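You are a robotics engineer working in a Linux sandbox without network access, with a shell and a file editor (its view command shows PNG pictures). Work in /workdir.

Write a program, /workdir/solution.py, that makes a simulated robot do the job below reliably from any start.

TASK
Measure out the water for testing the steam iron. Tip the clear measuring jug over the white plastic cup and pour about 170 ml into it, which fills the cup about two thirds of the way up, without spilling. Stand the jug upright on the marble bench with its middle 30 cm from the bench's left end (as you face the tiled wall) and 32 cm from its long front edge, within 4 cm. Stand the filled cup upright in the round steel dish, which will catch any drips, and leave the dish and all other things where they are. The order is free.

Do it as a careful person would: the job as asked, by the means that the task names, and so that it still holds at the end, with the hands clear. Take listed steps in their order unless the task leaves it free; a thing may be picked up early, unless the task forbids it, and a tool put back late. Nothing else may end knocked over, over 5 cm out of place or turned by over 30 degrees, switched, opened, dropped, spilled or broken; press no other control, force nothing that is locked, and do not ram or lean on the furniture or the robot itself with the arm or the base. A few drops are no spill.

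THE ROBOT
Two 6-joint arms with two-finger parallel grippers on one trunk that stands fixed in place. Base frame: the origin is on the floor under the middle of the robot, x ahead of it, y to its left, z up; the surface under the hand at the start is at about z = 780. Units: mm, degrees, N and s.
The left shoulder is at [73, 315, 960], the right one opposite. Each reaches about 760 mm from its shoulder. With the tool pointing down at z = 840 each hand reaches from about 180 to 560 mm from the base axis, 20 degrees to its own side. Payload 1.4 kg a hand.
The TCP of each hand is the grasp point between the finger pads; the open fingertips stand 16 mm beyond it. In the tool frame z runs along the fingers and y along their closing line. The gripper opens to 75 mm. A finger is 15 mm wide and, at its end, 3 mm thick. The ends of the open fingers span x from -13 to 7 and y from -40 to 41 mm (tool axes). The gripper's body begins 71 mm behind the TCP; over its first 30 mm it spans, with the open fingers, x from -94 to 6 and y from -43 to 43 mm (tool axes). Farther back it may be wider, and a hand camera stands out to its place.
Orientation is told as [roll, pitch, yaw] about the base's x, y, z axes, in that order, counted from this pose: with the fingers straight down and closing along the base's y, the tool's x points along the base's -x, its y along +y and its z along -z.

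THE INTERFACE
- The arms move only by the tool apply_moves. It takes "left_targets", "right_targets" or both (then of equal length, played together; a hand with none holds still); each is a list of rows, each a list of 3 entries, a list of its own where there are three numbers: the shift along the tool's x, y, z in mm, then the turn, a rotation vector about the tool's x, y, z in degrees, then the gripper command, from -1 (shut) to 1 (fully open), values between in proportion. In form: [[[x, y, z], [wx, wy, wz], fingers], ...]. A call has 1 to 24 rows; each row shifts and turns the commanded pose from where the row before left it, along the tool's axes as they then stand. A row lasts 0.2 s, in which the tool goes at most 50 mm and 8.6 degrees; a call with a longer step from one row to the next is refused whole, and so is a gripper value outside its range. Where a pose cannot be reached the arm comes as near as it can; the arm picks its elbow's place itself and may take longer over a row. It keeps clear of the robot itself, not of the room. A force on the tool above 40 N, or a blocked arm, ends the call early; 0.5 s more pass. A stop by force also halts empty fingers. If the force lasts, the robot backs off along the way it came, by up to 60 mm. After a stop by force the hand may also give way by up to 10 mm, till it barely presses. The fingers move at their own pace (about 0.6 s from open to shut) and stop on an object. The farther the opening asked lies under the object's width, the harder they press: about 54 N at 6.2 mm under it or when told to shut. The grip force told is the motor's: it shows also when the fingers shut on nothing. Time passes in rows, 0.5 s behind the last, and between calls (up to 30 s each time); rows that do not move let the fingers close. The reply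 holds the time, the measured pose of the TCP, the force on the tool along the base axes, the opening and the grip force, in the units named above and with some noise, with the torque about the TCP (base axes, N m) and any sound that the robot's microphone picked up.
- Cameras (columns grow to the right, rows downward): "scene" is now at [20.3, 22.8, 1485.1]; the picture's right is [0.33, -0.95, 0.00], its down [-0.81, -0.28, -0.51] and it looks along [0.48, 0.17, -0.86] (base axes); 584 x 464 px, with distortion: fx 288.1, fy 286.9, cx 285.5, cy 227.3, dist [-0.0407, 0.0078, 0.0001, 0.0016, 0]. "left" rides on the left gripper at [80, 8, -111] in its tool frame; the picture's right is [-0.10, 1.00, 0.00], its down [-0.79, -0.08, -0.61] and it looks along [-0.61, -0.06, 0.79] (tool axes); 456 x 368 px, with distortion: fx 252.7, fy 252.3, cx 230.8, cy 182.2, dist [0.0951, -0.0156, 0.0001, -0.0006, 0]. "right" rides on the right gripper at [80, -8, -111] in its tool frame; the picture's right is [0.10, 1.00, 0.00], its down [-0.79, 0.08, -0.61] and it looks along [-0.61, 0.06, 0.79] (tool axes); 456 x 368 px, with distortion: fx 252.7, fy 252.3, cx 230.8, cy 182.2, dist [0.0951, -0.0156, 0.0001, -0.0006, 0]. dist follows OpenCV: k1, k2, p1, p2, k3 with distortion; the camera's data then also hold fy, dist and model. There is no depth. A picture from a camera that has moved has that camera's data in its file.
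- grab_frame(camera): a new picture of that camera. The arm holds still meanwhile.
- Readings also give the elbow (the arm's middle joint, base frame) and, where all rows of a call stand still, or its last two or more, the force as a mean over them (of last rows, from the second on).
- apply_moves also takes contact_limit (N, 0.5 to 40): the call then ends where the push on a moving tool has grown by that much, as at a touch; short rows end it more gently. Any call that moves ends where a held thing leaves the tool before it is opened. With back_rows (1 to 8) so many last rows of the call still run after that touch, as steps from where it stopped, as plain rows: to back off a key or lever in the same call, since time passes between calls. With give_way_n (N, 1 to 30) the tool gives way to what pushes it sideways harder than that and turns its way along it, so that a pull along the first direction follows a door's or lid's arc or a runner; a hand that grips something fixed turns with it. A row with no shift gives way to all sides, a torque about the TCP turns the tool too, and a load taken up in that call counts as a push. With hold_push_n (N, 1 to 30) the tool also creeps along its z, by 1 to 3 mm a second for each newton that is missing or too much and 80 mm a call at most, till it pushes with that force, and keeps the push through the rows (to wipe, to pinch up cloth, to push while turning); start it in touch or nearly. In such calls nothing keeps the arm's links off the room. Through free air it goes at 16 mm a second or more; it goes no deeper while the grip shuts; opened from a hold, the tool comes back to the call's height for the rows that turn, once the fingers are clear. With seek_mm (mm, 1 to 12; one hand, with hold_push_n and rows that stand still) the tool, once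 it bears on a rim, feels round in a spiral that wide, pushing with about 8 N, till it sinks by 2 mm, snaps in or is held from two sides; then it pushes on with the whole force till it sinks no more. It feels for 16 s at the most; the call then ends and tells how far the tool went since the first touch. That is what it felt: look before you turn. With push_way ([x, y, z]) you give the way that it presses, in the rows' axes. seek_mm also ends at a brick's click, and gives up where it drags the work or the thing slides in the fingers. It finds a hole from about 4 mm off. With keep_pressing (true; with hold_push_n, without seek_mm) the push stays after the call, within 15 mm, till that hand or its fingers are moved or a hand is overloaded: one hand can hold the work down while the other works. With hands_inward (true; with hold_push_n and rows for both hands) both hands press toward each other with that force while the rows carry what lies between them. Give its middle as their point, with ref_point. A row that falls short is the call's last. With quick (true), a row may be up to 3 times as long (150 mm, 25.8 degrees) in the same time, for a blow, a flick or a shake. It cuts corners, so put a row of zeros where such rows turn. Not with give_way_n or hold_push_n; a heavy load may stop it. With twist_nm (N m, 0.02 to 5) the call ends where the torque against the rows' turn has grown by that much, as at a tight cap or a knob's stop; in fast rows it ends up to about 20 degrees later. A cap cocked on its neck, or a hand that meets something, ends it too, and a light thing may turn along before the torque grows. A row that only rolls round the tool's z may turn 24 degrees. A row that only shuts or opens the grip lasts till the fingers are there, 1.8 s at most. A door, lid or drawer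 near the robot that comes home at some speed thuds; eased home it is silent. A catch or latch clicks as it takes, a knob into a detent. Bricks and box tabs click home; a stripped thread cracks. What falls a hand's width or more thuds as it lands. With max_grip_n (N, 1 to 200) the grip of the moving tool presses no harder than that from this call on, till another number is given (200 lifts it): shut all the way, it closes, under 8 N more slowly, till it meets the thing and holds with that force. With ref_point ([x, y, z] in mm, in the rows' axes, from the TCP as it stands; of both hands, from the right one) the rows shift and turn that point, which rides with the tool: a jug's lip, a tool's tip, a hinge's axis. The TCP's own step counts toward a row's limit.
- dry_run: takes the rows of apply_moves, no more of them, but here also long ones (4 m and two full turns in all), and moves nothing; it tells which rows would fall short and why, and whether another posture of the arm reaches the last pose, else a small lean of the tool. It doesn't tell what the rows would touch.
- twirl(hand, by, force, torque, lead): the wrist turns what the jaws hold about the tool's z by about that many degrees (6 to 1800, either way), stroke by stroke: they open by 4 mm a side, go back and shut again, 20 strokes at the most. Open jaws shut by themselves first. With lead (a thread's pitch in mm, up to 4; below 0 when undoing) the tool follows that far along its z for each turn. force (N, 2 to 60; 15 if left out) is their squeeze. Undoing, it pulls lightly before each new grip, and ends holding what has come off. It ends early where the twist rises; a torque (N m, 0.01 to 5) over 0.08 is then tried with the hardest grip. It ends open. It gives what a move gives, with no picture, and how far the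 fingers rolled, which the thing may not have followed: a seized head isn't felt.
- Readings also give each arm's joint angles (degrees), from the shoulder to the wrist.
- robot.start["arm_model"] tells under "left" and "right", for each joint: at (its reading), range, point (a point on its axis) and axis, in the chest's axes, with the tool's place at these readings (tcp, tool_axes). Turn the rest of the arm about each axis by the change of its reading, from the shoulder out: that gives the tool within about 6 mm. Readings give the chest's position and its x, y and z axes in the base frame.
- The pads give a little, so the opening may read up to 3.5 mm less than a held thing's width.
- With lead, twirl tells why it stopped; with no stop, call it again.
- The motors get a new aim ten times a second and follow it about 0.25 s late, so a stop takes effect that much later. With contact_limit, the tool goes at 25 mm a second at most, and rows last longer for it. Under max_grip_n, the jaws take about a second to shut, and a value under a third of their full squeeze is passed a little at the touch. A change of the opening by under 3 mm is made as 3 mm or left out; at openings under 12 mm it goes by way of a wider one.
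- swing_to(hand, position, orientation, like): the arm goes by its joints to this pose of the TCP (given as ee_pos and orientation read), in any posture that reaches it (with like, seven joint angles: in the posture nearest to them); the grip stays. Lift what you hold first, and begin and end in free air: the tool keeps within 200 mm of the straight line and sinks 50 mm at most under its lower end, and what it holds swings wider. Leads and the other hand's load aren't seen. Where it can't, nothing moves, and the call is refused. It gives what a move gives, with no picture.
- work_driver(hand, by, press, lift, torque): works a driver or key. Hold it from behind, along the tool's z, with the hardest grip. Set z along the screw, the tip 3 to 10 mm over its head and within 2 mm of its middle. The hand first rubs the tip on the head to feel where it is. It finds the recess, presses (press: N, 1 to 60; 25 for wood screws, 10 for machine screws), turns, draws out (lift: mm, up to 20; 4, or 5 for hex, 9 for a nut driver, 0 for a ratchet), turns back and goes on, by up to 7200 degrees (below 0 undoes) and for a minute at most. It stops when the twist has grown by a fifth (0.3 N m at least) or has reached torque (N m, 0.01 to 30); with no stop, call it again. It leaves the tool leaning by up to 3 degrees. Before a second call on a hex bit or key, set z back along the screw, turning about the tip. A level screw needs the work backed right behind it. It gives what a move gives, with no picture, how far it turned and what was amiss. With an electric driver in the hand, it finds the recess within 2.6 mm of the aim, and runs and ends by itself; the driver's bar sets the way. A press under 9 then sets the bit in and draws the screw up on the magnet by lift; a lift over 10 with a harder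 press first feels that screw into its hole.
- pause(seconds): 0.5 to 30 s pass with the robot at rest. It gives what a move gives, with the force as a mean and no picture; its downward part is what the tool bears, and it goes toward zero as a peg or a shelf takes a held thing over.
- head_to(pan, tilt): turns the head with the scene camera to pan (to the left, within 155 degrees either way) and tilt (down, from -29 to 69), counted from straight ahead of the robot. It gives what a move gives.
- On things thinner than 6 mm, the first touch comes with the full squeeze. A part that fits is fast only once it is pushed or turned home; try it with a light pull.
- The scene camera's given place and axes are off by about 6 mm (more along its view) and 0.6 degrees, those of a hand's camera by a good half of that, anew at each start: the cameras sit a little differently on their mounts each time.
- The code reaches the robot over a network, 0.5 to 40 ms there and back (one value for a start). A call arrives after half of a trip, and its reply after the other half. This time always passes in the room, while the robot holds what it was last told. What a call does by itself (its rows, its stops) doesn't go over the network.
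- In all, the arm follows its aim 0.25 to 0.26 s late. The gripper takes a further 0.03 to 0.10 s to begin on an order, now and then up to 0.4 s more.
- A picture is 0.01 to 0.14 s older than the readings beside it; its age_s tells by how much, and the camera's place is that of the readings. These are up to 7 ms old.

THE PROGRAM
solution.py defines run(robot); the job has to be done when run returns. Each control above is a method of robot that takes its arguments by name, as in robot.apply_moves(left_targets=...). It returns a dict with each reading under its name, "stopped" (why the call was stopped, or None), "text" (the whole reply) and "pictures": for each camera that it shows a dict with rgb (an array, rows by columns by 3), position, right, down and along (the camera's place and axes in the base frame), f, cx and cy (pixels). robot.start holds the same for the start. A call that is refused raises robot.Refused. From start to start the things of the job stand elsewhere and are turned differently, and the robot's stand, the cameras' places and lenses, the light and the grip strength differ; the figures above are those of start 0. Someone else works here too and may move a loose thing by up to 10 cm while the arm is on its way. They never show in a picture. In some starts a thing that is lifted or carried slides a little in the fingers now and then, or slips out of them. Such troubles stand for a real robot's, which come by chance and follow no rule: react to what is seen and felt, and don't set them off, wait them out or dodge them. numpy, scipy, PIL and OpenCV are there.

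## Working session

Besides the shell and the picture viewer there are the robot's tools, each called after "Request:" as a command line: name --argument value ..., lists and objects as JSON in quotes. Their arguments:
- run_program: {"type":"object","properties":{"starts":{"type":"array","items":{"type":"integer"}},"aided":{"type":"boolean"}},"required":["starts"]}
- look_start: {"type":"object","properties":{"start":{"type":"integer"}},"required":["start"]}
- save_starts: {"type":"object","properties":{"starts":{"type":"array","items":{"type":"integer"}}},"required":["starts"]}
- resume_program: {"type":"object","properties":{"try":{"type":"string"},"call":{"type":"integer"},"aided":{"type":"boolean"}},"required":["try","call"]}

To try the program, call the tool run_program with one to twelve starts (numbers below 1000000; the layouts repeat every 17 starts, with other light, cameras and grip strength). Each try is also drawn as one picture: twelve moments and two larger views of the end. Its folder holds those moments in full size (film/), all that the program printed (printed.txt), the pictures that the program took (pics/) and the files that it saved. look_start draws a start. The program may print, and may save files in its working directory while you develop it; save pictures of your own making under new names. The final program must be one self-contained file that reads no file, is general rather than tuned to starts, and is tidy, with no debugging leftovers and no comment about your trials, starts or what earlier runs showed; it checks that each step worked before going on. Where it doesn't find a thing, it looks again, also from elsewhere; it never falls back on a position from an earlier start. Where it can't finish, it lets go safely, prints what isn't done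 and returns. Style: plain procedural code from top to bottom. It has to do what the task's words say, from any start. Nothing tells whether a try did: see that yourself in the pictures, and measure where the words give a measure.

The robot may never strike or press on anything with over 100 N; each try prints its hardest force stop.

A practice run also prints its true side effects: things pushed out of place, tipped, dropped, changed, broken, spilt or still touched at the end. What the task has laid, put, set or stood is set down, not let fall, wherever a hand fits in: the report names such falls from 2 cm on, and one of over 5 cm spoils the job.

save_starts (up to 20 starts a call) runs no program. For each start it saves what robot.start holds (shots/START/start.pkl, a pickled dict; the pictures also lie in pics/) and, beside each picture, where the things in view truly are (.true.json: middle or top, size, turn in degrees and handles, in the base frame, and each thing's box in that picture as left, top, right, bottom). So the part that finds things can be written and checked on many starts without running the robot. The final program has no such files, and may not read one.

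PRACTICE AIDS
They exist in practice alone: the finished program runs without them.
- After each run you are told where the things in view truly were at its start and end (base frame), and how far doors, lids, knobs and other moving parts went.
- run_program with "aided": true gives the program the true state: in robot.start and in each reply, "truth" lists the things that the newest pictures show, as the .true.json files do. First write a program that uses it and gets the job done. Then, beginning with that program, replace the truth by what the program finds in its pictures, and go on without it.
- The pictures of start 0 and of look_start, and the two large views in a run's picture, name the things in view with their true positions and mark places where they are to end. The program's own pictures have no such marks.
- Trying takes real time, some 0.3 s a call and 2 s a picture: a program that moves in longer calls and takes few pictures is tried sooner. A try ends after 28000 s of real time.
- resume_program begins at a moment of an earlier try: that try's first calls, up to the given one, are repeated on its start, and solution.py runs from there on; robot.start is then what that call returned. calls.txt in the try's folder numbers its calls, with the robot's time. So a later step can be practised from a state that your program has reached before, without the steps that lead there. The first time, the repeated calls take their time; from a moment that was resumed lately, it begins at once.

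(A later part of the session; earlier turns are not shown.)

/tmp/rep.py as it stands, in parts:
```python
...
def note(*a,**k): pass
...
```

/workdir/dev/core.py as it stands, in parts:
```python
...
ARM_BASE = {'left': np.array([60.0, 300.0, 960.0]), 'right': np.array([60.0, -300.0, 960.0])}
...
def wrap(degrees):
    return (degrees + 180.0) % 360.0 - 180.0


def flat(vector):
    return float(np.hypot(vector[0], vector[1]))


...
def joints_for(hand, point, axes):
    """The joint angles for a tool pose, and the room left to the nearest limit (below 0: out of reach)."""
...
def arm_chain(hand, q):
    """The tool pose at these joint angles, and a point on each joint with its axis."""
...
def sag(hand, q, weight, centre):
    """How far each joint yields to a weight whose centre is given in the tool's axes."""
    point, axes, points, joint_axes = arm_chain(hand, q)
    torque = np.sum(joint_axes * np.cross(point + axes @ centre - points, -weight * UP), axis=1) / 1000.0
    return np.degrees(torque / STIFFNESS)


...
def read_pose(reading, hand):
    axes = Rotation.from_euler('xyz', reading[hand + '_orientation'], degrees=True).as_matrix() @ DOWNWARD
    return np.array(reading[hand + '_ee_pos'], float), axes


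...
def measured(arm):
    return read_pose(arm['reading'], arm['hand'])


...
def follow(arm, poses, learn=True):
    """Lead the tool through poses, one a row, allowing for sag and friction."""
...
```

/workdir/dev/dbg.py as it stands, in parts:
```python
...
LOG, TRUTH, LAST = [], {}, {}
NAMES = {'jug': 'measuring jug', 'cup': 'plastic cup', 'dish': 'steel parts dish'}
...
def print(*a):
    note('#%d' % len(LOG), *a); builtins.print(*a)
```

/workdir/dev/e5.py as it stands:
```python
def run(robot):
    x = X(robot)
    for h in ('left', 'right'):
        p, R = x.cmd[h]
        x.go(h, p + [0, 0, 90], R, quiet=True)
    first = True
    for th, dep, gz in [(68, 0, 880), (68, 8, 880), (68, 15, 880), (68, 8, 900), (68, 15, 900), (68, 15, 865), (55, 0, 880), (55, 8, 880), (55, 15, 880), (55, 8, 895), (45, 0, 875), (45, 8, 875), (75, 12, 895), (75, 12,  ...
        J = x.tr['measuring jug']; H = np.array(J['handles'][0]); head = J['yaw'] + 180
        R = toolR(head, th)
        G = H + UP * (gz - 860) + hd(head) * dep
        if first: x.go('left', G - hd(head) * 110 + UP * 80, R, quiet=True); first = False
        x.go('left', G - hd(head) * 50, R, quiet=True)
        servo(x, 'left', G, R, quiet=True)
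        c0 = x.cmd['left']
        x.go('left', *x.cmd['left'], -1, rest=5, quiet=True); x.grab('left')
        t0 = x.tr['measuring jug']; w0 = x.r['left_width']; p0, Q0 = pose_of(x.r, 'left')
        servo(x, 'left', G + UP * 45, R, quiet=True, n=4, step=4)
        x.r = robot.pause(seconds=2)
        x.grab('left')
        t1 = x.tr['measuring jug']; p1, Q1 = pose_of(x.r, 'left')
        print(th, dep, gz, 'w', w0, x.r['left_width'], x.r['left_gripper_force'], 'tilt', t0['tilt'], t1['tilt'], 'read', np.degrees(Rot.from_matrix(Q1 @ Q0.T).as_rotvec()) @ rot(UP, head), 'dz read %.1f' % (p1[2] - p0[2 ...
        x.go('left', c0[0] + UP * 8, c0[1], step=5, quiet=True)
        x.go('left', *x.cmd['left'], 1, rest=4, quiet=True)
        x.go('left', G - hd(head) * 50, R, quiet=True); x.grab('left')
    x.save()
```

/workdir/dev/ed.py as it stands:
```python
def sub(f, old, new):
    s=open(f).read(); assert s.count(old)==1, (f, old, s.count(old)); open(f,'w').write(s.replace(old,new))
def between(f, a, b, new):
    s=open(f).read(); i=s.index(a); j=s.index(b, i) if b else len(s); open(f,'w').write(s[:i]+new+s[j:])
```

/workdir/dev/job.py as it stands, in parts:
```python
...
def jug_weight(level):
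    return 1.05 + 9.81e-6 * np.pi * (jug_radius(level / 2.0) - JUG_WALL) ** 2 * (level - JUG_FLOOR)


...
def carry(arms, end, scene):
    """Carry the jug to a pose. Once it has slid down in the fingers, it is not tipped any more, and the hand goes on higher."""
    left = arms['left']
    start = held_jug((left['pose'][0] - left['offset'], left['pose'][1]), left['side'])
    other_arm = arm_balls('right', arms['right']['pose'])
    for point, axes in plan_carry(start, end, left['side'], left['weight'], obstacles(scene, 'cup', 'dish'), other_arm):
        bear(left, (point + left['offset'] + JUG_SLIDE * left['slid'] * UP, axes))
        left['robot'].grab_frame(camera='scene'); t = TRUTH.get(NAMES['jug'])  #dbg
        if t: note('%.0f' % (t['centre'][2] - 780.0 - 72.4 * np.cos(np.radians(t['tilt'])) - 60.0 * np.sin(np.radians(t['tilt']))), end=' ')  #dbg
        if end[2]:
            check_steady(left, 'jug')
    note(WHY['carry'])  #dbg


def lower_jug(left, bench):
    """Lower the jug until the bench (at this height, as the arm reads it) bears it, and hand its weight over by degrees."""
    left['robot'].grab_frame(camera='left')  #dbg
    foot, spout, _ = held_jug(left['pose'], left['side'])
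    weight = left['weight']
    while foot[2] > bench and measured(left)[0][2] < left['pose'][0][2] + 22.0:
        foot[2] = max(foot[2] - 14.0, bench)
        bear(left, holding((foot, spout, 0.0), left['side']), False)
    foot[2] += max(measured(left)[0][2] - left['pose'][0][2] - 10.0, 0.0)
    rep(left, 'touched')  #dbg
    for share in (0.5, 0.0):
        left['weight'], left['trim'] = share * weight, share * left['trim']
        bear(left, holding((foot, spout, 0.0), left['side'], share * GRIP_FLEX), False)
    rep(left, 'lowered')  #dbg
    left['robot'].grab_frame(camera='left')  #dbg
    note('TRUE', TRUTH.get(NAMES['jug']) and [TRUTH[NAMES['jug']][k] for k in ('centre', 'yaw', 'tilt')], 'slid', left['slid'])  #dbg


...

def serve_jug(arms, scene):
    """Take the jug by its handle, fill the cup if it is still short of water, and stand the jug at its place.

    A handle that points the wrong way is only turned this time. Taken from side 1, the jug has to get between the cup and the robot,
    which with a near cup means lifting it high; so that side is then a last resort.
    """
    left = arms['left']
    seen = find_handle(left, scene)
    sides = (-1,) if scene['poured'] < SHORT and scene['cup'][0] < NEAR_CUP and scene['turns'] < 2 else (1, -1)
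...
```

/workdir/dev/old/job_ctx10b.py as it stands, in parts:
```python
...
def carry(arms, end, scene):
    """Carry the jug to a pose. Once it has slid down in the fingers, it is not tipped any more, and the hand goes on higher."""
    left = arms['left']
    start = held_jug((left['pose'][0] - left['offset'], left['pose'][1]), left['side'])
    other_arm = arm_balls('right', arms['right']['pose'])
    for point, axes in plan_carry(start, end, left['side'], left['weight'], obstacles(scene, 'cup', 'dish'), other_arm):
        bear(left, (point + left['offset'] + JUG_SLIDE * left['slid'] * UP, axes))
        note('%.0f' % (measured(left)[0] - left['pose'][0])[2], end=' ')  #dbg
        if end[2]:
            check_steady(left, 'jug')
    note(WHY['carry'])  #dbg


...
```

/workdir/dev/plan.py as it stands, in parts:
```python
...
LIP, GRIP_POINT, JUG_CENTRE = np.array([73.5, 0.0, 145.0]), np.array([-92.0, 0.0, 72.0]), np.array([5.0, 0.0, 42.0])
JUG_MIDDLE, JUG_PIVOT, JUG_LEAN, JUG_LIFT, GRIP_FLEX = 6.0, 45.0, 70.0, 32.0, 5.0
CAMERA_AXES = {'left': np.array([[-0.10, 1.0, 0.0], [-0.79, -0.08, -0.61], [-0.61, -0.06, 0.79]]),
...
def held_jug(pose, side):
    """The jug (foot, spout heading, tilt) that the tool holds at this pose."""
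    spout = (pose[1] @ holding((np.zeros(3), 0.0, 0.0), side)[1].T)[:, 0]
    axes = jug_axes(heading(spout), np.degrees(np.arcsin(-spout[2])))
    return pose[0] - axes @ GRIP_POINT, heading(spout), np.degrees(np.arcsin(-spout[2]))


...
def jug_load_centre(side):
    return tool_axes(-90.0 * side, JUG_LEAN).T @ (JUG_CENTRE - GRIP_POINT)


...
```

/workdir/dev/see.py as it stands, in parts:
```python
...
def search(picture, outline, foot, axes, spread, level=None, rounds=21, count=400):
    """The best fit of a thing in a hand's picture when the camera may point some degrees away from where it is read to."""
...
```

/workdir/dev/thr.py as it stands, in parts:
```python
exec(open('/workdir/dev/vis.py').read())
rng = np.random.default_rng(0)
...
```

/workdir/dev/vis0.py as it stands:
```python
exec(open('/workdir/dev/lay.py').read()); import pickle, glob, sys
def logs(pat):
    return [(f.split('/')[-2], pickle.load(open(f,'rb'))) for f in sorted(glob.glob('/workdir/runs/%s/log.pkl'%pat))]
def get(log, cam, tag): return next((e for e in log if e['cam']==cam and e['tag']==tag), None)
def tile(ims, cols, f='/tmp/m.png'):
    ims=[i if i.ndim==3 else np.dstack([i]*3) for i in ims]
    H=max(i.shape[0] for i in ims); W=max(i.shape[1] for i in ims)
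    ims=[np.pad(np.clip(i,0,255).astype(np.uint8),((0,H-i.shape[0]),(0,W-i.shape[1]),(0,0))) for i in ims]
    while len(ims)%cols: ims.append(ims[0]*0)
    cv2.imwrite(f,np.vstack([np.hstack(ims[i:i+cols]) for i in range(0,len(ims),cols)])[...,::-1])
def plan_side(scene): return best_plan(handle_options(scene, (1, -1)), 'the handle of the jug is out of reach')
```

Request:
run_program --starts '[238,255,239,256,231,248,232,249,227,228,237,234]' --aided true

```text
start 238: the program ran to its end; ended at 228 s after 200 calls; force stops 0; side effects: none; picture: runs/084_start238/film.png
truly, at the start (base frame, mm): measuring jug middle [513.0, 380.0, 852.0], turned -144.0 degrees; plastic cup middle [418.0, 80.0, 830.0], turned -14.0 degrees; marble bench top top [760.0, 160.0, 780.0], turned -90.0 degrees; screw dish top [484.0, -141.0, 794.0], turned 176.0 degrees; steel parts dish middle [484.0, -141.0, 801.0], turned 176.0 degrees
truly, at the end (base frame, mm): measuring jug middle [665.0, 253.0, 852.0], turned 91.0 degrees; plastic cup middle [486.0, -140.0, 844.0], turned -36.0 degrees; marble bench top top [760.0, 160.0, 780.0], turned -90.0 degrees; screw dish top [484.0, -141.0, 794.0], turned 176.0 degrees
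truly, parts that move: large fibre router front antenna turns from 4 (shut) to 95 (open) degrees: 4.4 at the start, 4.4 to 4.4 on the way, 4.4 at the end

start 255: the program ran to its end; ended at 339 s after 257 calls; force stops 0; side effects: none; picture: runs/084_start255/film.png
truly, at the start (base frame, mm): measuring jug middle [513.0, 380.0, 852.0], turned -144.0 degrees; plastic cup middle [418.0, 80.0, 830.0], turned -14.0 degrees; marble bench top top [760.0, 160.0, 780.0], turned -90.0 degrees; screw dish top [484.0, -141.0, 794.0], turned 176.0 degrees; steel parts dish middle [484.0, -141.0, 801.0], turned 176.0 degrees
truly, at the end (base frame, mm): measuring jug middle [662.0, 260.0, 852.0], turned 92.0 degrees; plastic cup middle [487.0, -148.0, 844.0], turned -37.0 degrees; marble bench top top [760.0, 160.0, 780.0], turned -90.0 degrees; screw dish top [484.0, -141.0, 794.0], turned 176.0 degrees
truly, parts that move: large fibre router front antenna turns from 4 (shut) to 95 (open) degrees: 4.4 at the start, 4.4 to 4.4 on the way, 4.4 at the end
A step did not work: the jug has slid in the fingers

start 239: the program ran to its end; ended at 237 s after 205 calls; force stops 0; side effects: none; picture: runs/084_start239/film.png
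truly, at the start (base frame, mm): measuring jug middle [568.0, 210.0, 852.0], turned -138.0 degrees; plastic cup middle [414.0, 42.0, 830.0], turned 167.0 degrees; marble bench top top [810.0, 110.0, 780.0], turned -90.0 degrees; screw dish top [514.0, -225.0, 794.0], turned -90.0 degrees; steel parts dish middle [514.0, -225.0, 801.0], turned -90.0 degrees
truly, at the end (base frame, mm): measuring jug middle [700.0, 205.0, 852.0], turned 89.0 degrees; plastic cup middle [507.0, -224.0, 844.0], turned 135.0 degrees; marble bench top top [810.0, 110.0, 780.0], turned -90.0 degrees
truly, parts that move: large fibre router front antenna turns from 4 (shut) to 95 (open) degrees: 4.4 at the start, 4.4 to 4.4 on the way, 4.4 at the end

start 256: the program ran to its end; ended at 228 s after 200 calls; force stops 0; side effects: none; picture: runs/084_start256/film.png
truly, at the start (base frame, mm): measuring jug middle [568.0, 210.0, 852.0], turned -138.0 degrees; plastic cup middle [414.0, 42.0, 830.0], turned 167.0 degrees; marble bench top top [810.0, 110.0, 780.0], turned -90.0 degrees; screw dish top [514.0, -225.0, 794.0], turned -90.0 degrees; steel parts dish middle [514.0, -225.0, 801.0], turned -90.0 degrees
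truly, at the end (base frame, mm): measuring jug middle [710.0, 202.0, 852.0], turned 90.0 degrees; plastic cup middle [515.0, -218.0, 844.0], turned 136.0 degrees; marble bench top top [810.0, 110.0, 780.0], turned -90.0 degrees
truly, parts that move: large fibre router front antenna turns from 4 (shut) to 95 (open) degrees: 4.4 at the start, 4.4 to 4.4 on the way, 4.4 at the end

start 231: the program ran to its end; ended at 236 s after 188 calls; force stops 0; side effects: none; picture: runs/084_start231/film.png
truly, at the start (base frame, mm): measuring jug middle [453.0, 272.0, 852.0], turned -94.0 degrees; plastic cup middle [415.0, 98.0, 830.0], turned 126.0 degrees; marble bench top top [660.0, 160.0, 780.0], turned -90.0 degrees; screw dish top [364.0, -211.0, 794.0], turned 2.0 degrees; steel parts dish middle [364.0, -211.0, 801.0], turned 2.0 degrees; iron heel cover middle [792.0, -393.0, 813.0], turned -112.0 degrees; iron soleplate middle [763.0, -485.0, 815.0], turned 147.0 degrees; bit case lid middle [829.0, -250.0, 819.0], turned to -0.0 degrees (shut 0.0, open 165.0); screwdriver bit case middle [826.0, -242.0, 810.0], turned -63.0 degrees
truly, at the end (base frame, mm): measuring jug middle [552.0, 262.0, 852.0], turned 94.0 degrees; plastic cup middle [355.0, -211.0, 844.0], turned 130.0 degrees; marble bench top top [660.0, 160.0, 780.0], turned -90.0 degrees; steel parts dish middle [364.0, -211.0, 801.0], turned 2.0 degrees
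truly, parts that move: bit case lid turns from 0 (shut) to 165 (open) degrees: -0 at the start, -0 to -0 on the way, -0 at the end; large fibre router front antenna turns from 4 (shut) to 95 (open) degrees: 4.4 at the start, 4.4 to 4.4 on the way, 4.4 at the end

start 248: the program ran to its end; ended at 305 s after 224 calls; force stops 0; side effects: none; picture: runs/084_start248/film.png
truly, at the start (base frame, mm): measuring jug middle [453.0, 272.0, 852.0], turned -94.0 degrees; plastic cup middle [415.0, 98.0, 830.0], turned 126.0 degrees; marble bench top top [660.0, 160.0, 780.0], turned -90.0 degrees; screw dish top [364.0, -211.0, 794.0], turned 2.0 degrees; steel parts dish middle [364.0, -211.0, 801.0], turned 2.0 degrees; iron heel cover middle [792.0, -393.0, 813.0], turned -112.0 degrees; iron soleplate middle [763.0, -485.0, 815.0], turned 147.0 degrees; bit case lid middle [829.0, -250.0, 819.0], turned to -0.0 degrees (shut 0.0, open 165.0); screwdriver bit case middle [826.0, -242.0, 810.0], turned -63.0 degrees
truly, at the end (base frame, mm): measuring jug middle [551.0, 263.0, 852.0], turned 91.0 degrees; plastic cup middle [354.0, -214.0, 844.0], turned 136.0 degrees; marble bench top top [660.0, 160.0, 780.0], turned -90.0 degrees; steel parts dish middle [364.0, -211.0, 801.0], turned 2.0 degrees
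truly, parts that move: bit case lid turns from 0 (shut) to 165 (open) degrees: -0 at the start, -0 to -0 on the way, -0 at the end; large fibre router front antenna turns from 4 (shut) to 95 (open) degrees: 4.4 at the start, 4.4 to 4.4 on the way, 4.4 at the end
A step did not work: the jug has slid in the fingers

start 232: the program ran to its end; ended at 219 s after 176 calls; force stops 0; side effects: none; picture: runs/084_start232/film.png
truly, at the start (base frame, mm): measuring jug middle [422.0, 161.0, 852.0], turned -162.0 degrees; plastic cup middle [415.0, -47.0, 830.0], turned 115.0 degrees; marble bench top top [760.0, 60.0, 780.0], turned -90.0 degrees; screw dish top [509.0, -297.0, 794.0], turned -166.0 degrees; steel parts dish middle [509.0, -297.0, 801.0], turned -166.0 degrees
truly, at the end (base frame, mm): measuring jug middle [655.0, 163.0, 852.0], turned 82.0 degrees; plastic cup middle [512.0, -304.0, 844.0], turned 72.0 degrees; marble bench top top [760.0, 60.0, 780.0], turned -90.0 degrees; screw dish top [509.0, -297.0, 794.0], turned -166.0 degrees
truly, parts that move: large fibre router front antenna turns from 4 (shut) to 95 (open) degrees: 4.4 at the start, 4.4 to 4.4 on the way, 4.4 at the end; bit case lid turns from 0 (shut) to 165 (open) degrees: -0 at the start, -0 to -0 on the way, -0 at the end

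start 249: the program ran to its end; ended at 215 s after 173 calls; force stops 0; side effects: none; picture: runs/084_start249/film.png
truly, at the start (base frame, mm): measuring jug middle [422.0, 161.0, 852.0], turned -162.0 degrees; plastic cup middle [415.0, -47.0, 830.0], turned 115.0 degrees; marble bench top top [760.0, 60.0, 780.0], turned -90.0 degrees; screw dish top [509.0, -297.0, 794.0], turned -166.0 degrees; steel parts dish middle [509.0, -297.0, 801.0], turned -166.0 degrees
truly, at the end (base frame, mm): measuring jug middle [658.0, 162.0, 852.0], turned 80.0 degrees; plastic cup middle [506.0, -298.0, 844.0], turned 79.0 degrees; marble bench top top [760.0, 60.0, 780.0], turned -90.0 degrees
truly, parts that move: large fibre router front antenna turns from 4 (shut) to 95 (open) degrees: 4.4 at the start, 4.4 to 4.4 on the way, 4.4 at the end; bit case lid turns from 0 (shut) to 165 (open) degrees: -0 at the start, -0 to -0 on the way, -0 at the end

start 227: the program ran to its end; ended at 255 s after 204 calls; force stops 0; side effects: none; picture: runs/084_start227/film.png
truly, at the start (base frame, mm): measuring jug middle [473.0, 254.0, 852.0], turned 49.0 degrees; plastic cup middle [383.0, -127.0, 830.0], turned -160.0 degrees; marble bench top top [710.0, 10.0, 780.0], turned -90.0 degrees; screw dish top [412.0, -332.0, 794.0], turned -83.0 degrees; steel parts dish middle [412.0, -332.0, 801.0], turned -83.0 degrees
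truly, at the end (base frame, mm): measuring jug middle [611.0, 107.0, 852.0], turned 72.0 degrees; plastic cup middle [406.0, -337.0, 844.0], turned 168.0 degrees; marble bench top top [710.0, 10.0, 780.0], turned -90.0 degrees; screw dish top [412.0, -332.0, 794.0], turned -83.0 degrees; steel parts dish middle [412.0, -332.0, 801.0], turned -83.0 degrees
truly, parts that move: large fibre router front antenna turns from 4 (shut) to 95 (open) degrees: 4.4 at the start, 4.4 to 4.4 on the way, 4.4 at the end; bit case lid turns from 0 (shut) to 165 (open) degrees: -0 at the start, -0 to -0 on the way, -0 at the end
A step did not work: the cup has slid in the fingers

start 228: the program ran to its end; ended at 197 s after 172 calls; force stops 0; side effects: none; picture: runs/084_start228/film.png
truly, at the start (base frame, mm): measuring jug middle [514.0, 200.0, 852.0], turned -80.0 degrees; plastic cup middle [469.0, 2.0, 830.0], turned 72.0 degrees; marble bench top top [710.0, 110.0, 780.0], turned -90.0 degrees; screw dish top [442.0, -240.0, 794.0], turned 147.0 degrees; steel parts dish middle [442.0, -240.0, 801.0], turned 147.0 degrees
truly, at the end (base frame, mm): measuring jug middle [606.0, 188.0, 852.0], turned -108.0 degrees; plastic cup middle [452.0, -244.0, 844.0], turned 69.0 degrees; marble bench top top [710.0, 110.0, 780.0], turned -90.0 degrees; screw dish top [442.0, -240.0, 794.0], turned 147.0 degrees
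truly, parts that move: large fibre router front antenna turns from 4 (shut) to 95 (open) degrees: 4.4 at the start, 4.4 to 4.4 on the way, 4.4 at the end; bit case lid turns from 0 (shut) to 165 (open) degrees: -0 at the start, -0 to -0 on the way, -0 at the end

start 237: the program ran to its end; ended at 199 s after 158 calls; force stops 0; side effects: none; picture: runs/084_start237/film.png
truly, at the start (base frame, mm): measuring jug middle [600.0, 232.0, 852.0], turned -157.0 degrees; plastic cup middle [582.0, 80.0, 830.0], turned 141.0 degrees; marble bench top top [760.0, 160.0, 780.0], turned -90.0 degrees; screw dish top [465.0, -233.0, 794.0], turned -99.0 degrees; steel parts dish middle [465.0, -233.0, 801.0], turned -99.0 degrees
truly, at the end (base frame, mm): measuring jug middle [648.0, 233.0, 852.0], turned -128.0 degrees; plastic cup middle [471.0, -239.0, 844.0], turned 137.0 degrees; marble bench top top [760.0, 160.0, 780.0], turned -90.0 degrees; screw dish top [465.0, -233.0, 794.0], turned -99.0 degrees
truly, parts that move: large fibre router front antenna turns from 4 (shut) to 95 (open) degrees: 4.4 at the start, 4.4 to 4.4 on the way, 4.4 at the end; bit case lid turns from 0 (shut) to 165 (open) degrees: -0 at the start, -0 to -0 on the way, -0 at the end

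start 234: the program ran to its end; ended at 269 s after 221 calls; force stops 0; side effects: none; picture: runs/084_start234/film.png
truly, at the start (base frame, mm): measuring jug middle [127.0, 587.0, 852.0], turned 131.0 degrees; plastic cup middle [277.0, 202.0, 830.0], turned -39.0 degrees; screw dish top [456.0, 149.0, 794.0], turned -81.0 degrees; steel parts dish middle [456.0, 149.0, 801.0], turned -81.0 degrees
truly, at the end (base frame, mm): measuring jug middle [245.0, 610.0, 852.0], turned 125.0 degrees; plastic cup middle [456.0, 152.0, 844.0], turned -70.0 degrees; marble bench top top [389.0, 615.0, 780.0], turned -45.0 degrees
truly, parts that move: large fibre router front antenna turns from 4 (shut) to 95 (open) degrees: 4.4 at the start, 4.4 to 4.4 on the way, 4.4 at the end; bit case lid turns from 0 (shut) to 165 (open) degrees: -0 at the start, -0 to -0 on the way, -0 at the end
```

```bash
cd /workdir/dev
for d in ../runs/084_*; do echo "== ${d:8} $(grep -o 'POURED vol [0-9]*' $d/dbg.txt | tr '\n' ' ')"; grep "TURN\| L[0-9]* b\|WIDTH" $d/dbg.txt | cut -c1-130; done; python - <<'E'
import pickle,glob,numpy as np
for f in sorted(glob.glob('/workdir/runs/084*/log.pkl')):
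    if 'TURN' not in open(f.replace('log.pkl','dbg.txt')).read(): continue
    L=pickle.load(open(f,'rb')); k=[i for i,l in enumerate(L) if l['cam']=='left'][:4]
    print(f.split('/')[3],[(j['centre'][:2],j['yaw'],j['tilt']) for i in k for j in L[i]['truth'] if j['name']=='measuring jug'])
E
```

```text
== 084_start227 POURED vol 169 
39 34 35 35 35 35 36 31 38 49 45 46 62 L32 b[0, 0, 0] gap53 room18
56 51 46 47 32 10 20 18 19 18 18 17 13 L32 b[0, 0, 0] gap47 room17
WIDTH 69.60 72.40 10.40 [-0.7  0.  -1.2]
== 084_start228 POURED vol 162 
25 28 29 29 30 29 29 29 26 30 37 39 48 60 69 L32 b[0, -105, 20] gap27 room10
55 47 40 32 23 25 21 26 23 24 23 24 23 L32 b[0, -105, 0] gap24 room12
== 084_start231 POURED vol 174 
TURN from [455.9 288.7 781.7] 90.34 (150, 20.0, 7, 26, ([477.9, 372.8, 781.7]), (240.34210907363956))
32 27 29 29 30 30 29 29 32 35 34 49 62 L32 b[0, 0, 0] gap45 room21
62 57 51 43 27 32 32 32 33 33 34 33 34 34 L32 b[0, 0, 0] gap38 room15
== 084_start232 POURED vol 169 
TURN from [435.4 165.3 784.4] 17.70 (-130, 10.0, 19, 29, ([495.3, 220.6, 784.4]), (-112.3038978811254))
40 35 33 34 34 34 39 49 43 51 66 L32 b[0, 0, 0] gap49 room21
67 63 58 54 51 18 37 33 34 33 33 33 L32 b[0, 0, 0] gap46 room26
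== 084_start234 POURED vol 182 
33 35 35 37 35 37 36 34 36 36 38 35 39 48 53 59 66 L32 b[0, 0, 0] gap37 room13
62 56 53 50 44 40 36 31 32 33 32 31 29 28 20 19 17 L32 b[12, 0, -20] gap32 room13
== 084_start237 POURED vol 175 
25 27 29 28 30 34 40 46 53 61 71 L32 b[12, -105, -20] gap41 room17
55 51 45 42 35 35 37 38 38 39 35 38 L32 b[12, -105, -20] gap38 room20
== 084_start238 POURED vol 184 
TURN from [523.2 377.5 783. ] 37.89 (-70, 20.0, 16, 28, ([520.6, 429. , 783. ]), (-32.10521690876884))
28 20 19 21 18 22 21 21 21 22 22 23 25 29 32 33 37 42 53 L32 b[0, 0, 0] gap49 room22
59 49 44 41 34 17 30 27 28 27 27 28 L32 b[0, 0, 0] gap42 room31
== 084_start239 POURED vol 174 
TURN from [590.5 219.5 789.6] 45.03 (-70, 30.0, 4, 31, ([581.5, 270.3, 789.6]), (-24.96953225365595))
8 8 16 4 4 3 3 7 1 5 5 9 11 14 20 29 33 30 38 49 60 L32 b[0, 0, 0] gap54 room14
68 60 55 52 43 25 17 23 18 17 15 13 12 L32 b[0, 0, 0] gap56 room21
== 084_start248 POURED vol 167 
TURN from [453.  289.  781.2] 91.13 (150, 20.0, 9, 25, ([473.9, 373.4, 781.2]), (241.12703486926148))
WIDTH 9.90 20.50 0.00 [ 4.  -0.6 10.5]
47 43 L32 b[0, 0, 0] gap103 room35
30 27 30 29 29 29 30 32 36 35 49 61 L32 b[0, 0, 0] gap40 room23
65 56 49 43 32 27 33 32 32 33 32 31 33 L32 b[0, 0, 0] gap39 room27
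== 084_start249 POURED vol 174 
TURN from [437.2 164.  784.8] 16.73 (-130, 10.0, 20, 30, ([498. , 218.3, 784.8]), (-113.26690051108606))
41 35 34 35 34 34 40 48 43 55 69 L32 b[0, 0, 0] gap48 room21
63 59 54 53 49 21 31 29 31 29 30 28 L32 b[0, 0, 0] gap50 room27
== 084_start255 POURED vol 175 
TURN from [530.7 378.2 782.2] 38.14 (-70, 20.0, 18, 27, ([527.9, 429.7, 782.2]), (-31.857405145686087))
WIDTH 9.80 24.80 2.20 [14.8  2.2 26.8]
27 41 34 33 35 35 L32 b[0, 0, 0] gap146 room40
23 21 22 24 24 26 24 23 24 25 22 32 47 57 L32 b[0, 0, 0] gap51 room14
63 53 46 44 36 21 24 21 22 21 22 21 L32 b[0, 0, 0] gap41 room31
== 084_start256 POURED vol 170 
TURN from [588.6 218.9 787.9] 44.72 (-70, 30.0, 5, 29, ([579.9, 269.8, 787.9]), (-25.276226469943303))
13 9 18 3 7 5 2 6 2 5 5 7 10 13 20 30 32 32 34 48 63 L32 b[0, 0, 0] gap54 room14
72 67 61 59 53 25 30 27 28 25 23 22 21 L32 b[0, 0, 0] gap50 room19
084_start231 [([453.0, 272.0], -94.0, 0), ([453.0, 272.0], -94.0, 0), ([513.0, 284.0], -9.0, 0), ([532.0, 348.0], 94.0, 0)]
084_start232 [([422.0, 161.0], -162.0, 0), ([422.0, 161.0], -162.0, 0), ([431.0, 219.0], 146.0, 0), ([493.0, 260.0], 54.0, 0)]
084_start238 [([513.0, 380.0], -144.0, 0), ([513.0, 380.0], -144.0, 0), ([505.0, 393.0], -164.0, 0), ([501.0, 435.0], 145.0, 0)]
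084_start239 [([568.0, 210.0], -138.0, 0), ([568.0, 210.0], -138.0, 0), ([552.0, 226.0], -163.0, 0), ([557.0, 274.0], 156.0, 0)]
084_start248 [([453.0, 272.0], -94.0, 0), ([453.0, 272.0], -94.0, 0), ([513.0, 287.0], -11.0, 0), ([530.0, 354.0], 96.0, 0)]
084_start249 [([422.0, 161.0], -162.0, 0), ([422.0, 161.0], -162.0, 0), ([431.0, 219.0], 146.0, 0), ([495.0, 258.0], 54.0, 0)]
084_start255 [([513.0, 380.0], -144.0, 0), ([513.0, 380.0], -144.0, 0), ([504.0, 393.0], -164.0, 0), ([510.0, 439.0], 149.0, 0)]
084_start256 [([568.0, 210.0], -138.0, 0), ([568.0, 210.0], -138.0, 0), ([550.0, 220.0], -162.0, 0), ([555.0, 272.0], 156.0, 0)]
```

```bash
cd /workdir/dev; cat > /tmp/sg.py <<'E'
exec(open('/workdir/dev/vis.py').read())
import pickle,glob,re
X=[]
for f in sorted(glob.glob('/workdir/runs/084*/log.pkl')):
    t=open(f.replace('log.pkl','dbg.txt')).read()
    if re.search(r'WIDTH (9|10)',t): continue
    L=pickle.load(open(f,'rb')); base=None; poured=False; rows=[]
    for l in L:
        if 'pour' in l['tag'] and l['cam']=='right': poured=True
        if l['cam']!='scene' or 'serve_jug' not in l['tag']: continue
        r=l['arms']['left']['r']; j=[x for x in l['truth'] if x['name']=='measuring jug']
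        if not j or not 7<r['left_width']<12: continue
        j=j[0]; p=read_pose(r,'left')
        side=1 if abs(wrap(held_jug(p,1)[1]-j['yaw']-180))<60 else -1
        if base is None: base=p[0][2]; continue
        if j['tilt']>7: continue
        clear=j['centre'][2]-852.4-60*np.sin(np.radians(j['tilt']))
        w=jug_weight(80.)-1.7*poured; q=joints_for('left',*p)[0]; c=jug_load_centre(side)
        y=sag('left',q,w,c); a=arm_chain('left',q); b=arm_chain('left',q+y)
        drop=(a[0]+a[1]@c-b[0]-b[1]@c)[2]
        rows.append((clear-(p[0][2]-base),drop,flat(p[0]-ARM_BASE['left']),poured,base-852.4,j['tilt']))
    R=np.array(rows,float); X.append(R)
    print(f.split('/')[3],'base %.0f'%R[0,4],' '.join('%.0f/%.0f'%(a,b) for a,b in R[::3,:2]))
X=np.vstack(X); print(X[:,0].mean(),X[:,0].std())
for cols in ([1],[2],[1,2],[1,4],[1,2,4]):
    A=np.column_stack([X[:,cols],np.ones(len(X))]); k=np.linalg.lstsq(A,X[:,0],rcond=None)[0]; print(cols,k.round(3),(A@k-X[:,0]).std().round(1))
E
timeout 560 python /tmp/sg.py
```

```text
Traceback (most recent call last):
  File "/tmp/sg.py", line 18, in <module>
    w=jug_weight(80.)-1.7*poured; q=joints_for('left',*p)[0]; c=jug_load_centre(side)
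      ^^^^^^^^^^
NameError: name 'jug_weight' is not defined
```

```bash
cd /workdir/dev; sed -i "1a exec(''.join(l for l in open('/workdir/dev/job.py') if not l.endswith('#dbg\\\\n')))" /tmp/sg.py; timeout 560 python /tmp/sg.py
```

```text
084_start227 base 8 2/29 3/34 2/39 -15/44 -21/41 -22/46 -30/51
084_start228 base 11 -1/30 -1/32 -3/44 -18/55 -11/45 -13/44 -14/48
084_start231 base -4 -4/48 -4/41 -6/38 -17/29 -5/30 -4/35 -3/42
084_start232 base 6 1/31 1/36 -1/41 -5/37 -8/44 -8/52
084_start234 base 12 5/23 5/24 4/26 5/28 -5/27 -7/21 -11/22 -13/20 -17/17 -26/19
084_start237 base -5 0/58 0/47 2/54 4/41 5/47 5/57
084_start238 base -0 -7/67 -10/67 -9/60 -10/51 -11/43 -9/32 -10/40 -11/50
084_start239 base 5 -21/58 -26/74 -28/81 -26/75 -20/62 -17/48 -11/34 -17/42 -24/52
084_start249 base 4 2/31 0/35 -3/40 -4/37 -6/44 -7/52
084_start256 base 5 -16/58 -25/73 -27/81 -25/76 -20/62 -17/49 -13/31 -17/38 -22/48 -26/58
-10.466529096298174 9.857118631339853
[1] [-0.3  3.9] 8.6
[2] [-0.   9.5] 9.0
[1, 2] [-0.3 -0.  15.7] 8.2
[1, 4] [-0.4 -0.7 10.3] 7.9
[1, 2, 4] [-0.3 -0.  -0.8 26.5] 7.1
```

```bash
cd /workdir/dev; python - <<'E'
from ed import *
sub('plan.py', "= 6.0, 45.0, 70.0, 32.0, 5.0", "= 6.0, 45.0, 70.0, 37.0, 5.0")
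sub('job.py', """        left['robot'].grab_frame(camera='scene'); t = TRUTH.get(NAMES['jug'])  #dbg
        if t: note('%.0f' % (t['centre'][2] - 780.0 - 72.4 * np.cos(np.radians(t['tilt'])) - 60.0 * np.sin(np.radians(t['tilt']))), end=' ')  #dbg
""", """        note('%.0f' % (measured(left)[0] - left['pose'][0])[2], end=' ')  #dbg
""")
sub('job.py', """    left['robot'].grab_frame(camera='left')  #dbg
    follow(left, poses[1:len(poses) // 2], False)  #dbg
    left['robot'].grab_frame(camera='left')  #dbg
    poses = poses[len(poses) // 2 - 1:]  #dbg
""", "")
E
cat head.py; sed -n '/^def find_handle/,/^def check_dish/p' job.py; sed -n '/^def handle_options/,/^def open_share/p' plan.py
```

```text
"""Pour 170 ml from the measuring jug into the cup, stand the jug at its place on the bench and the cup in the steel dish.

The head's camera finds the bench's corner, the dish, the cup and the jug. The left hand takes the jug by its handle and tips
it over the cup, while the right hand's camera watches the lip and the rising water; then it stands the jug at its place. The
right hand carries the cup into the dish. After each step the bench is surveyed again, and what is still undone is done next.

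Things are found by fitting their outlines to a picture's edges. A pose is a pair: a point, and a matrix with the axes as its
columns. Units are mm, degrees, N, ml and s, in the base frame unless other axes are named.
"""
def find_handle(left, scene):
    """The jug's pose as the left camera sees it from above; notes which way its spout points."""
    left['opening'], expected = JUG_OPENING, scene['jug'] + left['offset'] * [1.0, 1.0, 0.0]
    travel(left, plan_look('left', expected + 80.0 * UP, scene), obstacles(scene, 'cup', 'dish', 'jug'))
    picture = hand_picture(left)
    seen = fit_handle(picture, search(picture, body_outline, expected, np.eye(3), [13, 13, 10, 3, 3, 0, 5], scene['level']))
    note('over', round(seen['score'], 2), seen['foot'] - scene['jug'], heading(seen['axes'][:, 0]), seen['level'])  #dbg
    if seen['score'] < 0.4 * left['bar'] or flat(seen['foot'] - expected) > 55.0:
        raise unclear(left, 'the jug where it stood')
    scene['spout'] = heading(seen['axes'][:, 0])
    return dict(seen, foot=(expected + seen['foot']) / 2.0, axes=jug_axes(scene['spout'], 0.0))


def turn_jug(left, scene, sides):
    """Push the jug round by its handle where it stands."""
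    poses = plan_turn(scene, sides)
    note('TURN from', scene['jug'], scene['spout'], WHY[id(poses)])  #dbg
    left['opening'] = 4.0
    travel(left, raised(poses[0], 60.0), obstacles(scene, 'cup', 'dish', 'jug'))
    glide(left, poses[0], 9.0)
    follow(left, poses[1:] + line(poses[-1], raised(poses[-1], 60.0), 10.0), False)
    left['robot'].grab_frame(camera='left')  #dbg


def serve_jug(arms, scene):
    """Take the jug by its handle, fill the cup if it is still short of water, and stand the jug at its place.

    A handle that points the wrong way is only turned this time. Taken from side 1, the jug has to get between the cup and the robot,
    which with a near cup means lifting it high; so that side is then a last resort.
    """
    left = arms['left']
    seen = find_handle(left, scene)
    sides = (-1,) if scene['poured'] < SHORT and scene['cup'][0] < NEAR_CUP and scene['turns'] < 2 else (1, -1)
    if not feasible(handle_options(scene, sides)):
        scene['turns'] += 1
        turn_jug(left, dict(scene, jug=seen['foot']), sides)
        return
    side = left['side'] = max(feasible(handle_options(scene, sides)))[3]
    grip = holding((seen['foot'], scene['spout'], 0.0), side, 0.0)
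    back = standoff('left', grip)
    travel(left, drawn_back(grip, back), obstacles(scene, 'cup', 'dish', 'jug'))
    try:
        seen = close_in(left, jug_outline, seen, holding((np.zeros(3), 0.0, 0.0), side, 0.0),
                        ((back, [10, 10, 10, 3, 3, 2.5, 2], 0.37), (42.0, [4, 4, 4, 1.5, 1.5, 1.5, 1], 0.32)))
        grasp(left, 7.0, 14.0, 200.0)
        scene['level'], scene['spout'] = seen['level'], heading(seen['axes'][:, 0])
        left['offset'] = camera_offset(left['pose'][0] - jug_axes(scene['spout'], 0.0) @ GRIP_POINT, scene['jug'], 50.0)
        bench, watched = BENCH_Z + left['offset'][2], scene['poured'] < SHORT and set_watch(arms, scene)
        try:
            lift_jug(left, scene)
            try:
                if watched:
                    pour(arms, scene, *watched)
            finally:
                if holds(left):
                    scene['level'] = jug_level(left['weight'])
                    park(arms['right'], scene)
                    glance(left['robot'], scene)
                    scene['jug'], scene['spout'], _ = plan_stand(scene, side, left['weight'])
                    carry(arms, (scene['jug'] + JUG_LIFT * UP, scene['spout'], 0.0), scene)
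        finally:
            if holds(left):
                lower_jug(left, bench)
    finally:
        withdraw(left, JUG_OPENING)


def check_dish(robot, scene):
def handle_options(scene, sides):
    """The options of taking the jug's handle from these sides: 1 with the spout to the hand's left, -1 with it to the right."""
    options = []
    for side in sides:
        pose = holding((scene['jug'], scene['spout'], 0.0), side, 0.0)
        poses = [pose, drawn_back(pose, 60.0)]
        room = min(joints_for('left', *pose)[1] for pose in poses)
        gap = gap_to(np.vstack([arm_balls('left', pose) for pose in poses]), obstacles(scene, 'cup', 'dish'))
        options.append((room + min(gap, 20.0), room, gap, side))
    return options


def plan_turn(scene, sides):
    """Poses in which the shut fingers come down beside the jug's handle and push it round till it can be taken from one of the sides.

    A jug that is pushed so turns about the edge of its foot under the spout.
    """
    pivot, options = scene['jug'] + JUG_PIVOT * way(scene['spout']), []
    body = np.array([[*scene['jug'][:2], 70.0, BENCH_Z + LIP[2], 0.0]])
    for sense, by, lean in itertools.product((1, -1), range(30, 171, 20), (10.0, 20.0, 30.0)):
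        steps = [(-28.0, 152.0), (-24.0, 142.0)] + [(angle, 133.0) for angle in range(-18, by - 7, 4)] + [(by - 18.0, 143.0)]
        points = [pivot - radius * way(scene['spout'] + sense * angle) + 115.0 * UP for angle, radius in steps]
        poses = [(point, tool_axes(heading(point - ARM_BASE['left']), lean)) for point in points]
        jugs = [(pivot - JUG_PIVOT * way(spout), spout, 0.0) for spout in scene['spout'] + sense * np.linspace(0.0, by, 8)]
        _, room, gap, _ = max(handle_options(dict(scene, jug=jugs[-1][0], spout=jugs[-1][1]), sides))
        balls = [arm_balls('left', pose) for pose in poses]
        inward = min((jug[0] - scene['corner']) @ way(scene['depth'] - angle) for jug in jugs[1:] for angle in (0.0, 90.0))
        gap = min(gap, gap_to(np.vstack(balls + [jug_balls(jug) for jug in jugs[1:]]), obstacles(scene, 'cup', 'dish')),
                  gap_to(np.vstack([chain[3:] for chain in balls]), body), inward - 55.0)
        room = min(room - 10.0, *[joints_for('left', *pose)[1] for pose in poses + [raised(poses[0], 60.0)]])
        options.append((min(room, 15.0) + min(gap, 25.0) - by / 15.0, room, gap - 15.0, poses))
        WHY[id(poses)] = (sense * by, lean, round(room), round(gap), jugs[-1][0], jugs[-1][1])  #dbg
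    return best_plan(options, 'the jug cannot be turned', 0.0)


def open_share(cup, jug, eye):
```

```bash
cd /workdir/dev; ls; cat head.py; cat mk.sh; wc -l head.py core.py plan.py see.py job.py
```

```text
a1.py
a2.py
a3.py
a4.py
base.py
cal.py
cal2.py
core.py
counter
cov.py
d1.py
d2.py
dbg.py
e1.py
e10.py
e11.py
e12.py
e13.py
e14.py
e15.py
e16.py
e2.py
e3.py
e4.py
e5.py
e6.py
e7.py
e8.py
e9.py
ed.py
ex.py
fit0.py
head.py
hh.py
job.py
lay.py
lv.py
marg.py
mk.sh
mo.py
mont.py
old
oldcam.py
patch.py
pj.py
plan.py
plan0.py
plan1.py
plan2.py
plan3.py
plan4.py
pr.sh
push.py
rp.sh
s1.py
sc.py
see.py
shape.py
shape2.py
show.sh
sm.sh
sv.py
t.py
thr.py
tr.py
tt.py
vis.py
vis0.py
wl.py
"""Pour 170 ml from the measuring jug into the cup, stand the jug at its place on the bench and the cup in the steel dish.

The head's camera finds the bench's corner, the dish, the cup and the jug. The left hand takes the jug by its handle and tips
it over the cup, while the right hand's camera watches the lip and the rising water; then it stands the jug at its place. The
right hand carries the cup into the dish. After each step the bench is surveyed again, and what is still undone is done next.

Things are found by fitting their outlines to a picture's edges. A pose is a pair: a point, and a matrix with the axes as its
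columns. Units are mm, degrees, N, ml and s, in the base frame unless other axes are named.
"""
#!/bin/bash
# mk.sh [final]
cd /workdir/dev
if [ "$1" = final ]; then cat head.py core.py plan.py see.py job.py | grep -v '#dbg$' > ../solution.py
else cat core.py plan.py see.py dbg.py job.py > ../solution.py; fi
python -m py_compile ../solution.py && wc -l ../solution.py
    9 head.py
  249 core.py
  354 plan.py
  274 see.py
  489 job.py
 1375 total
```

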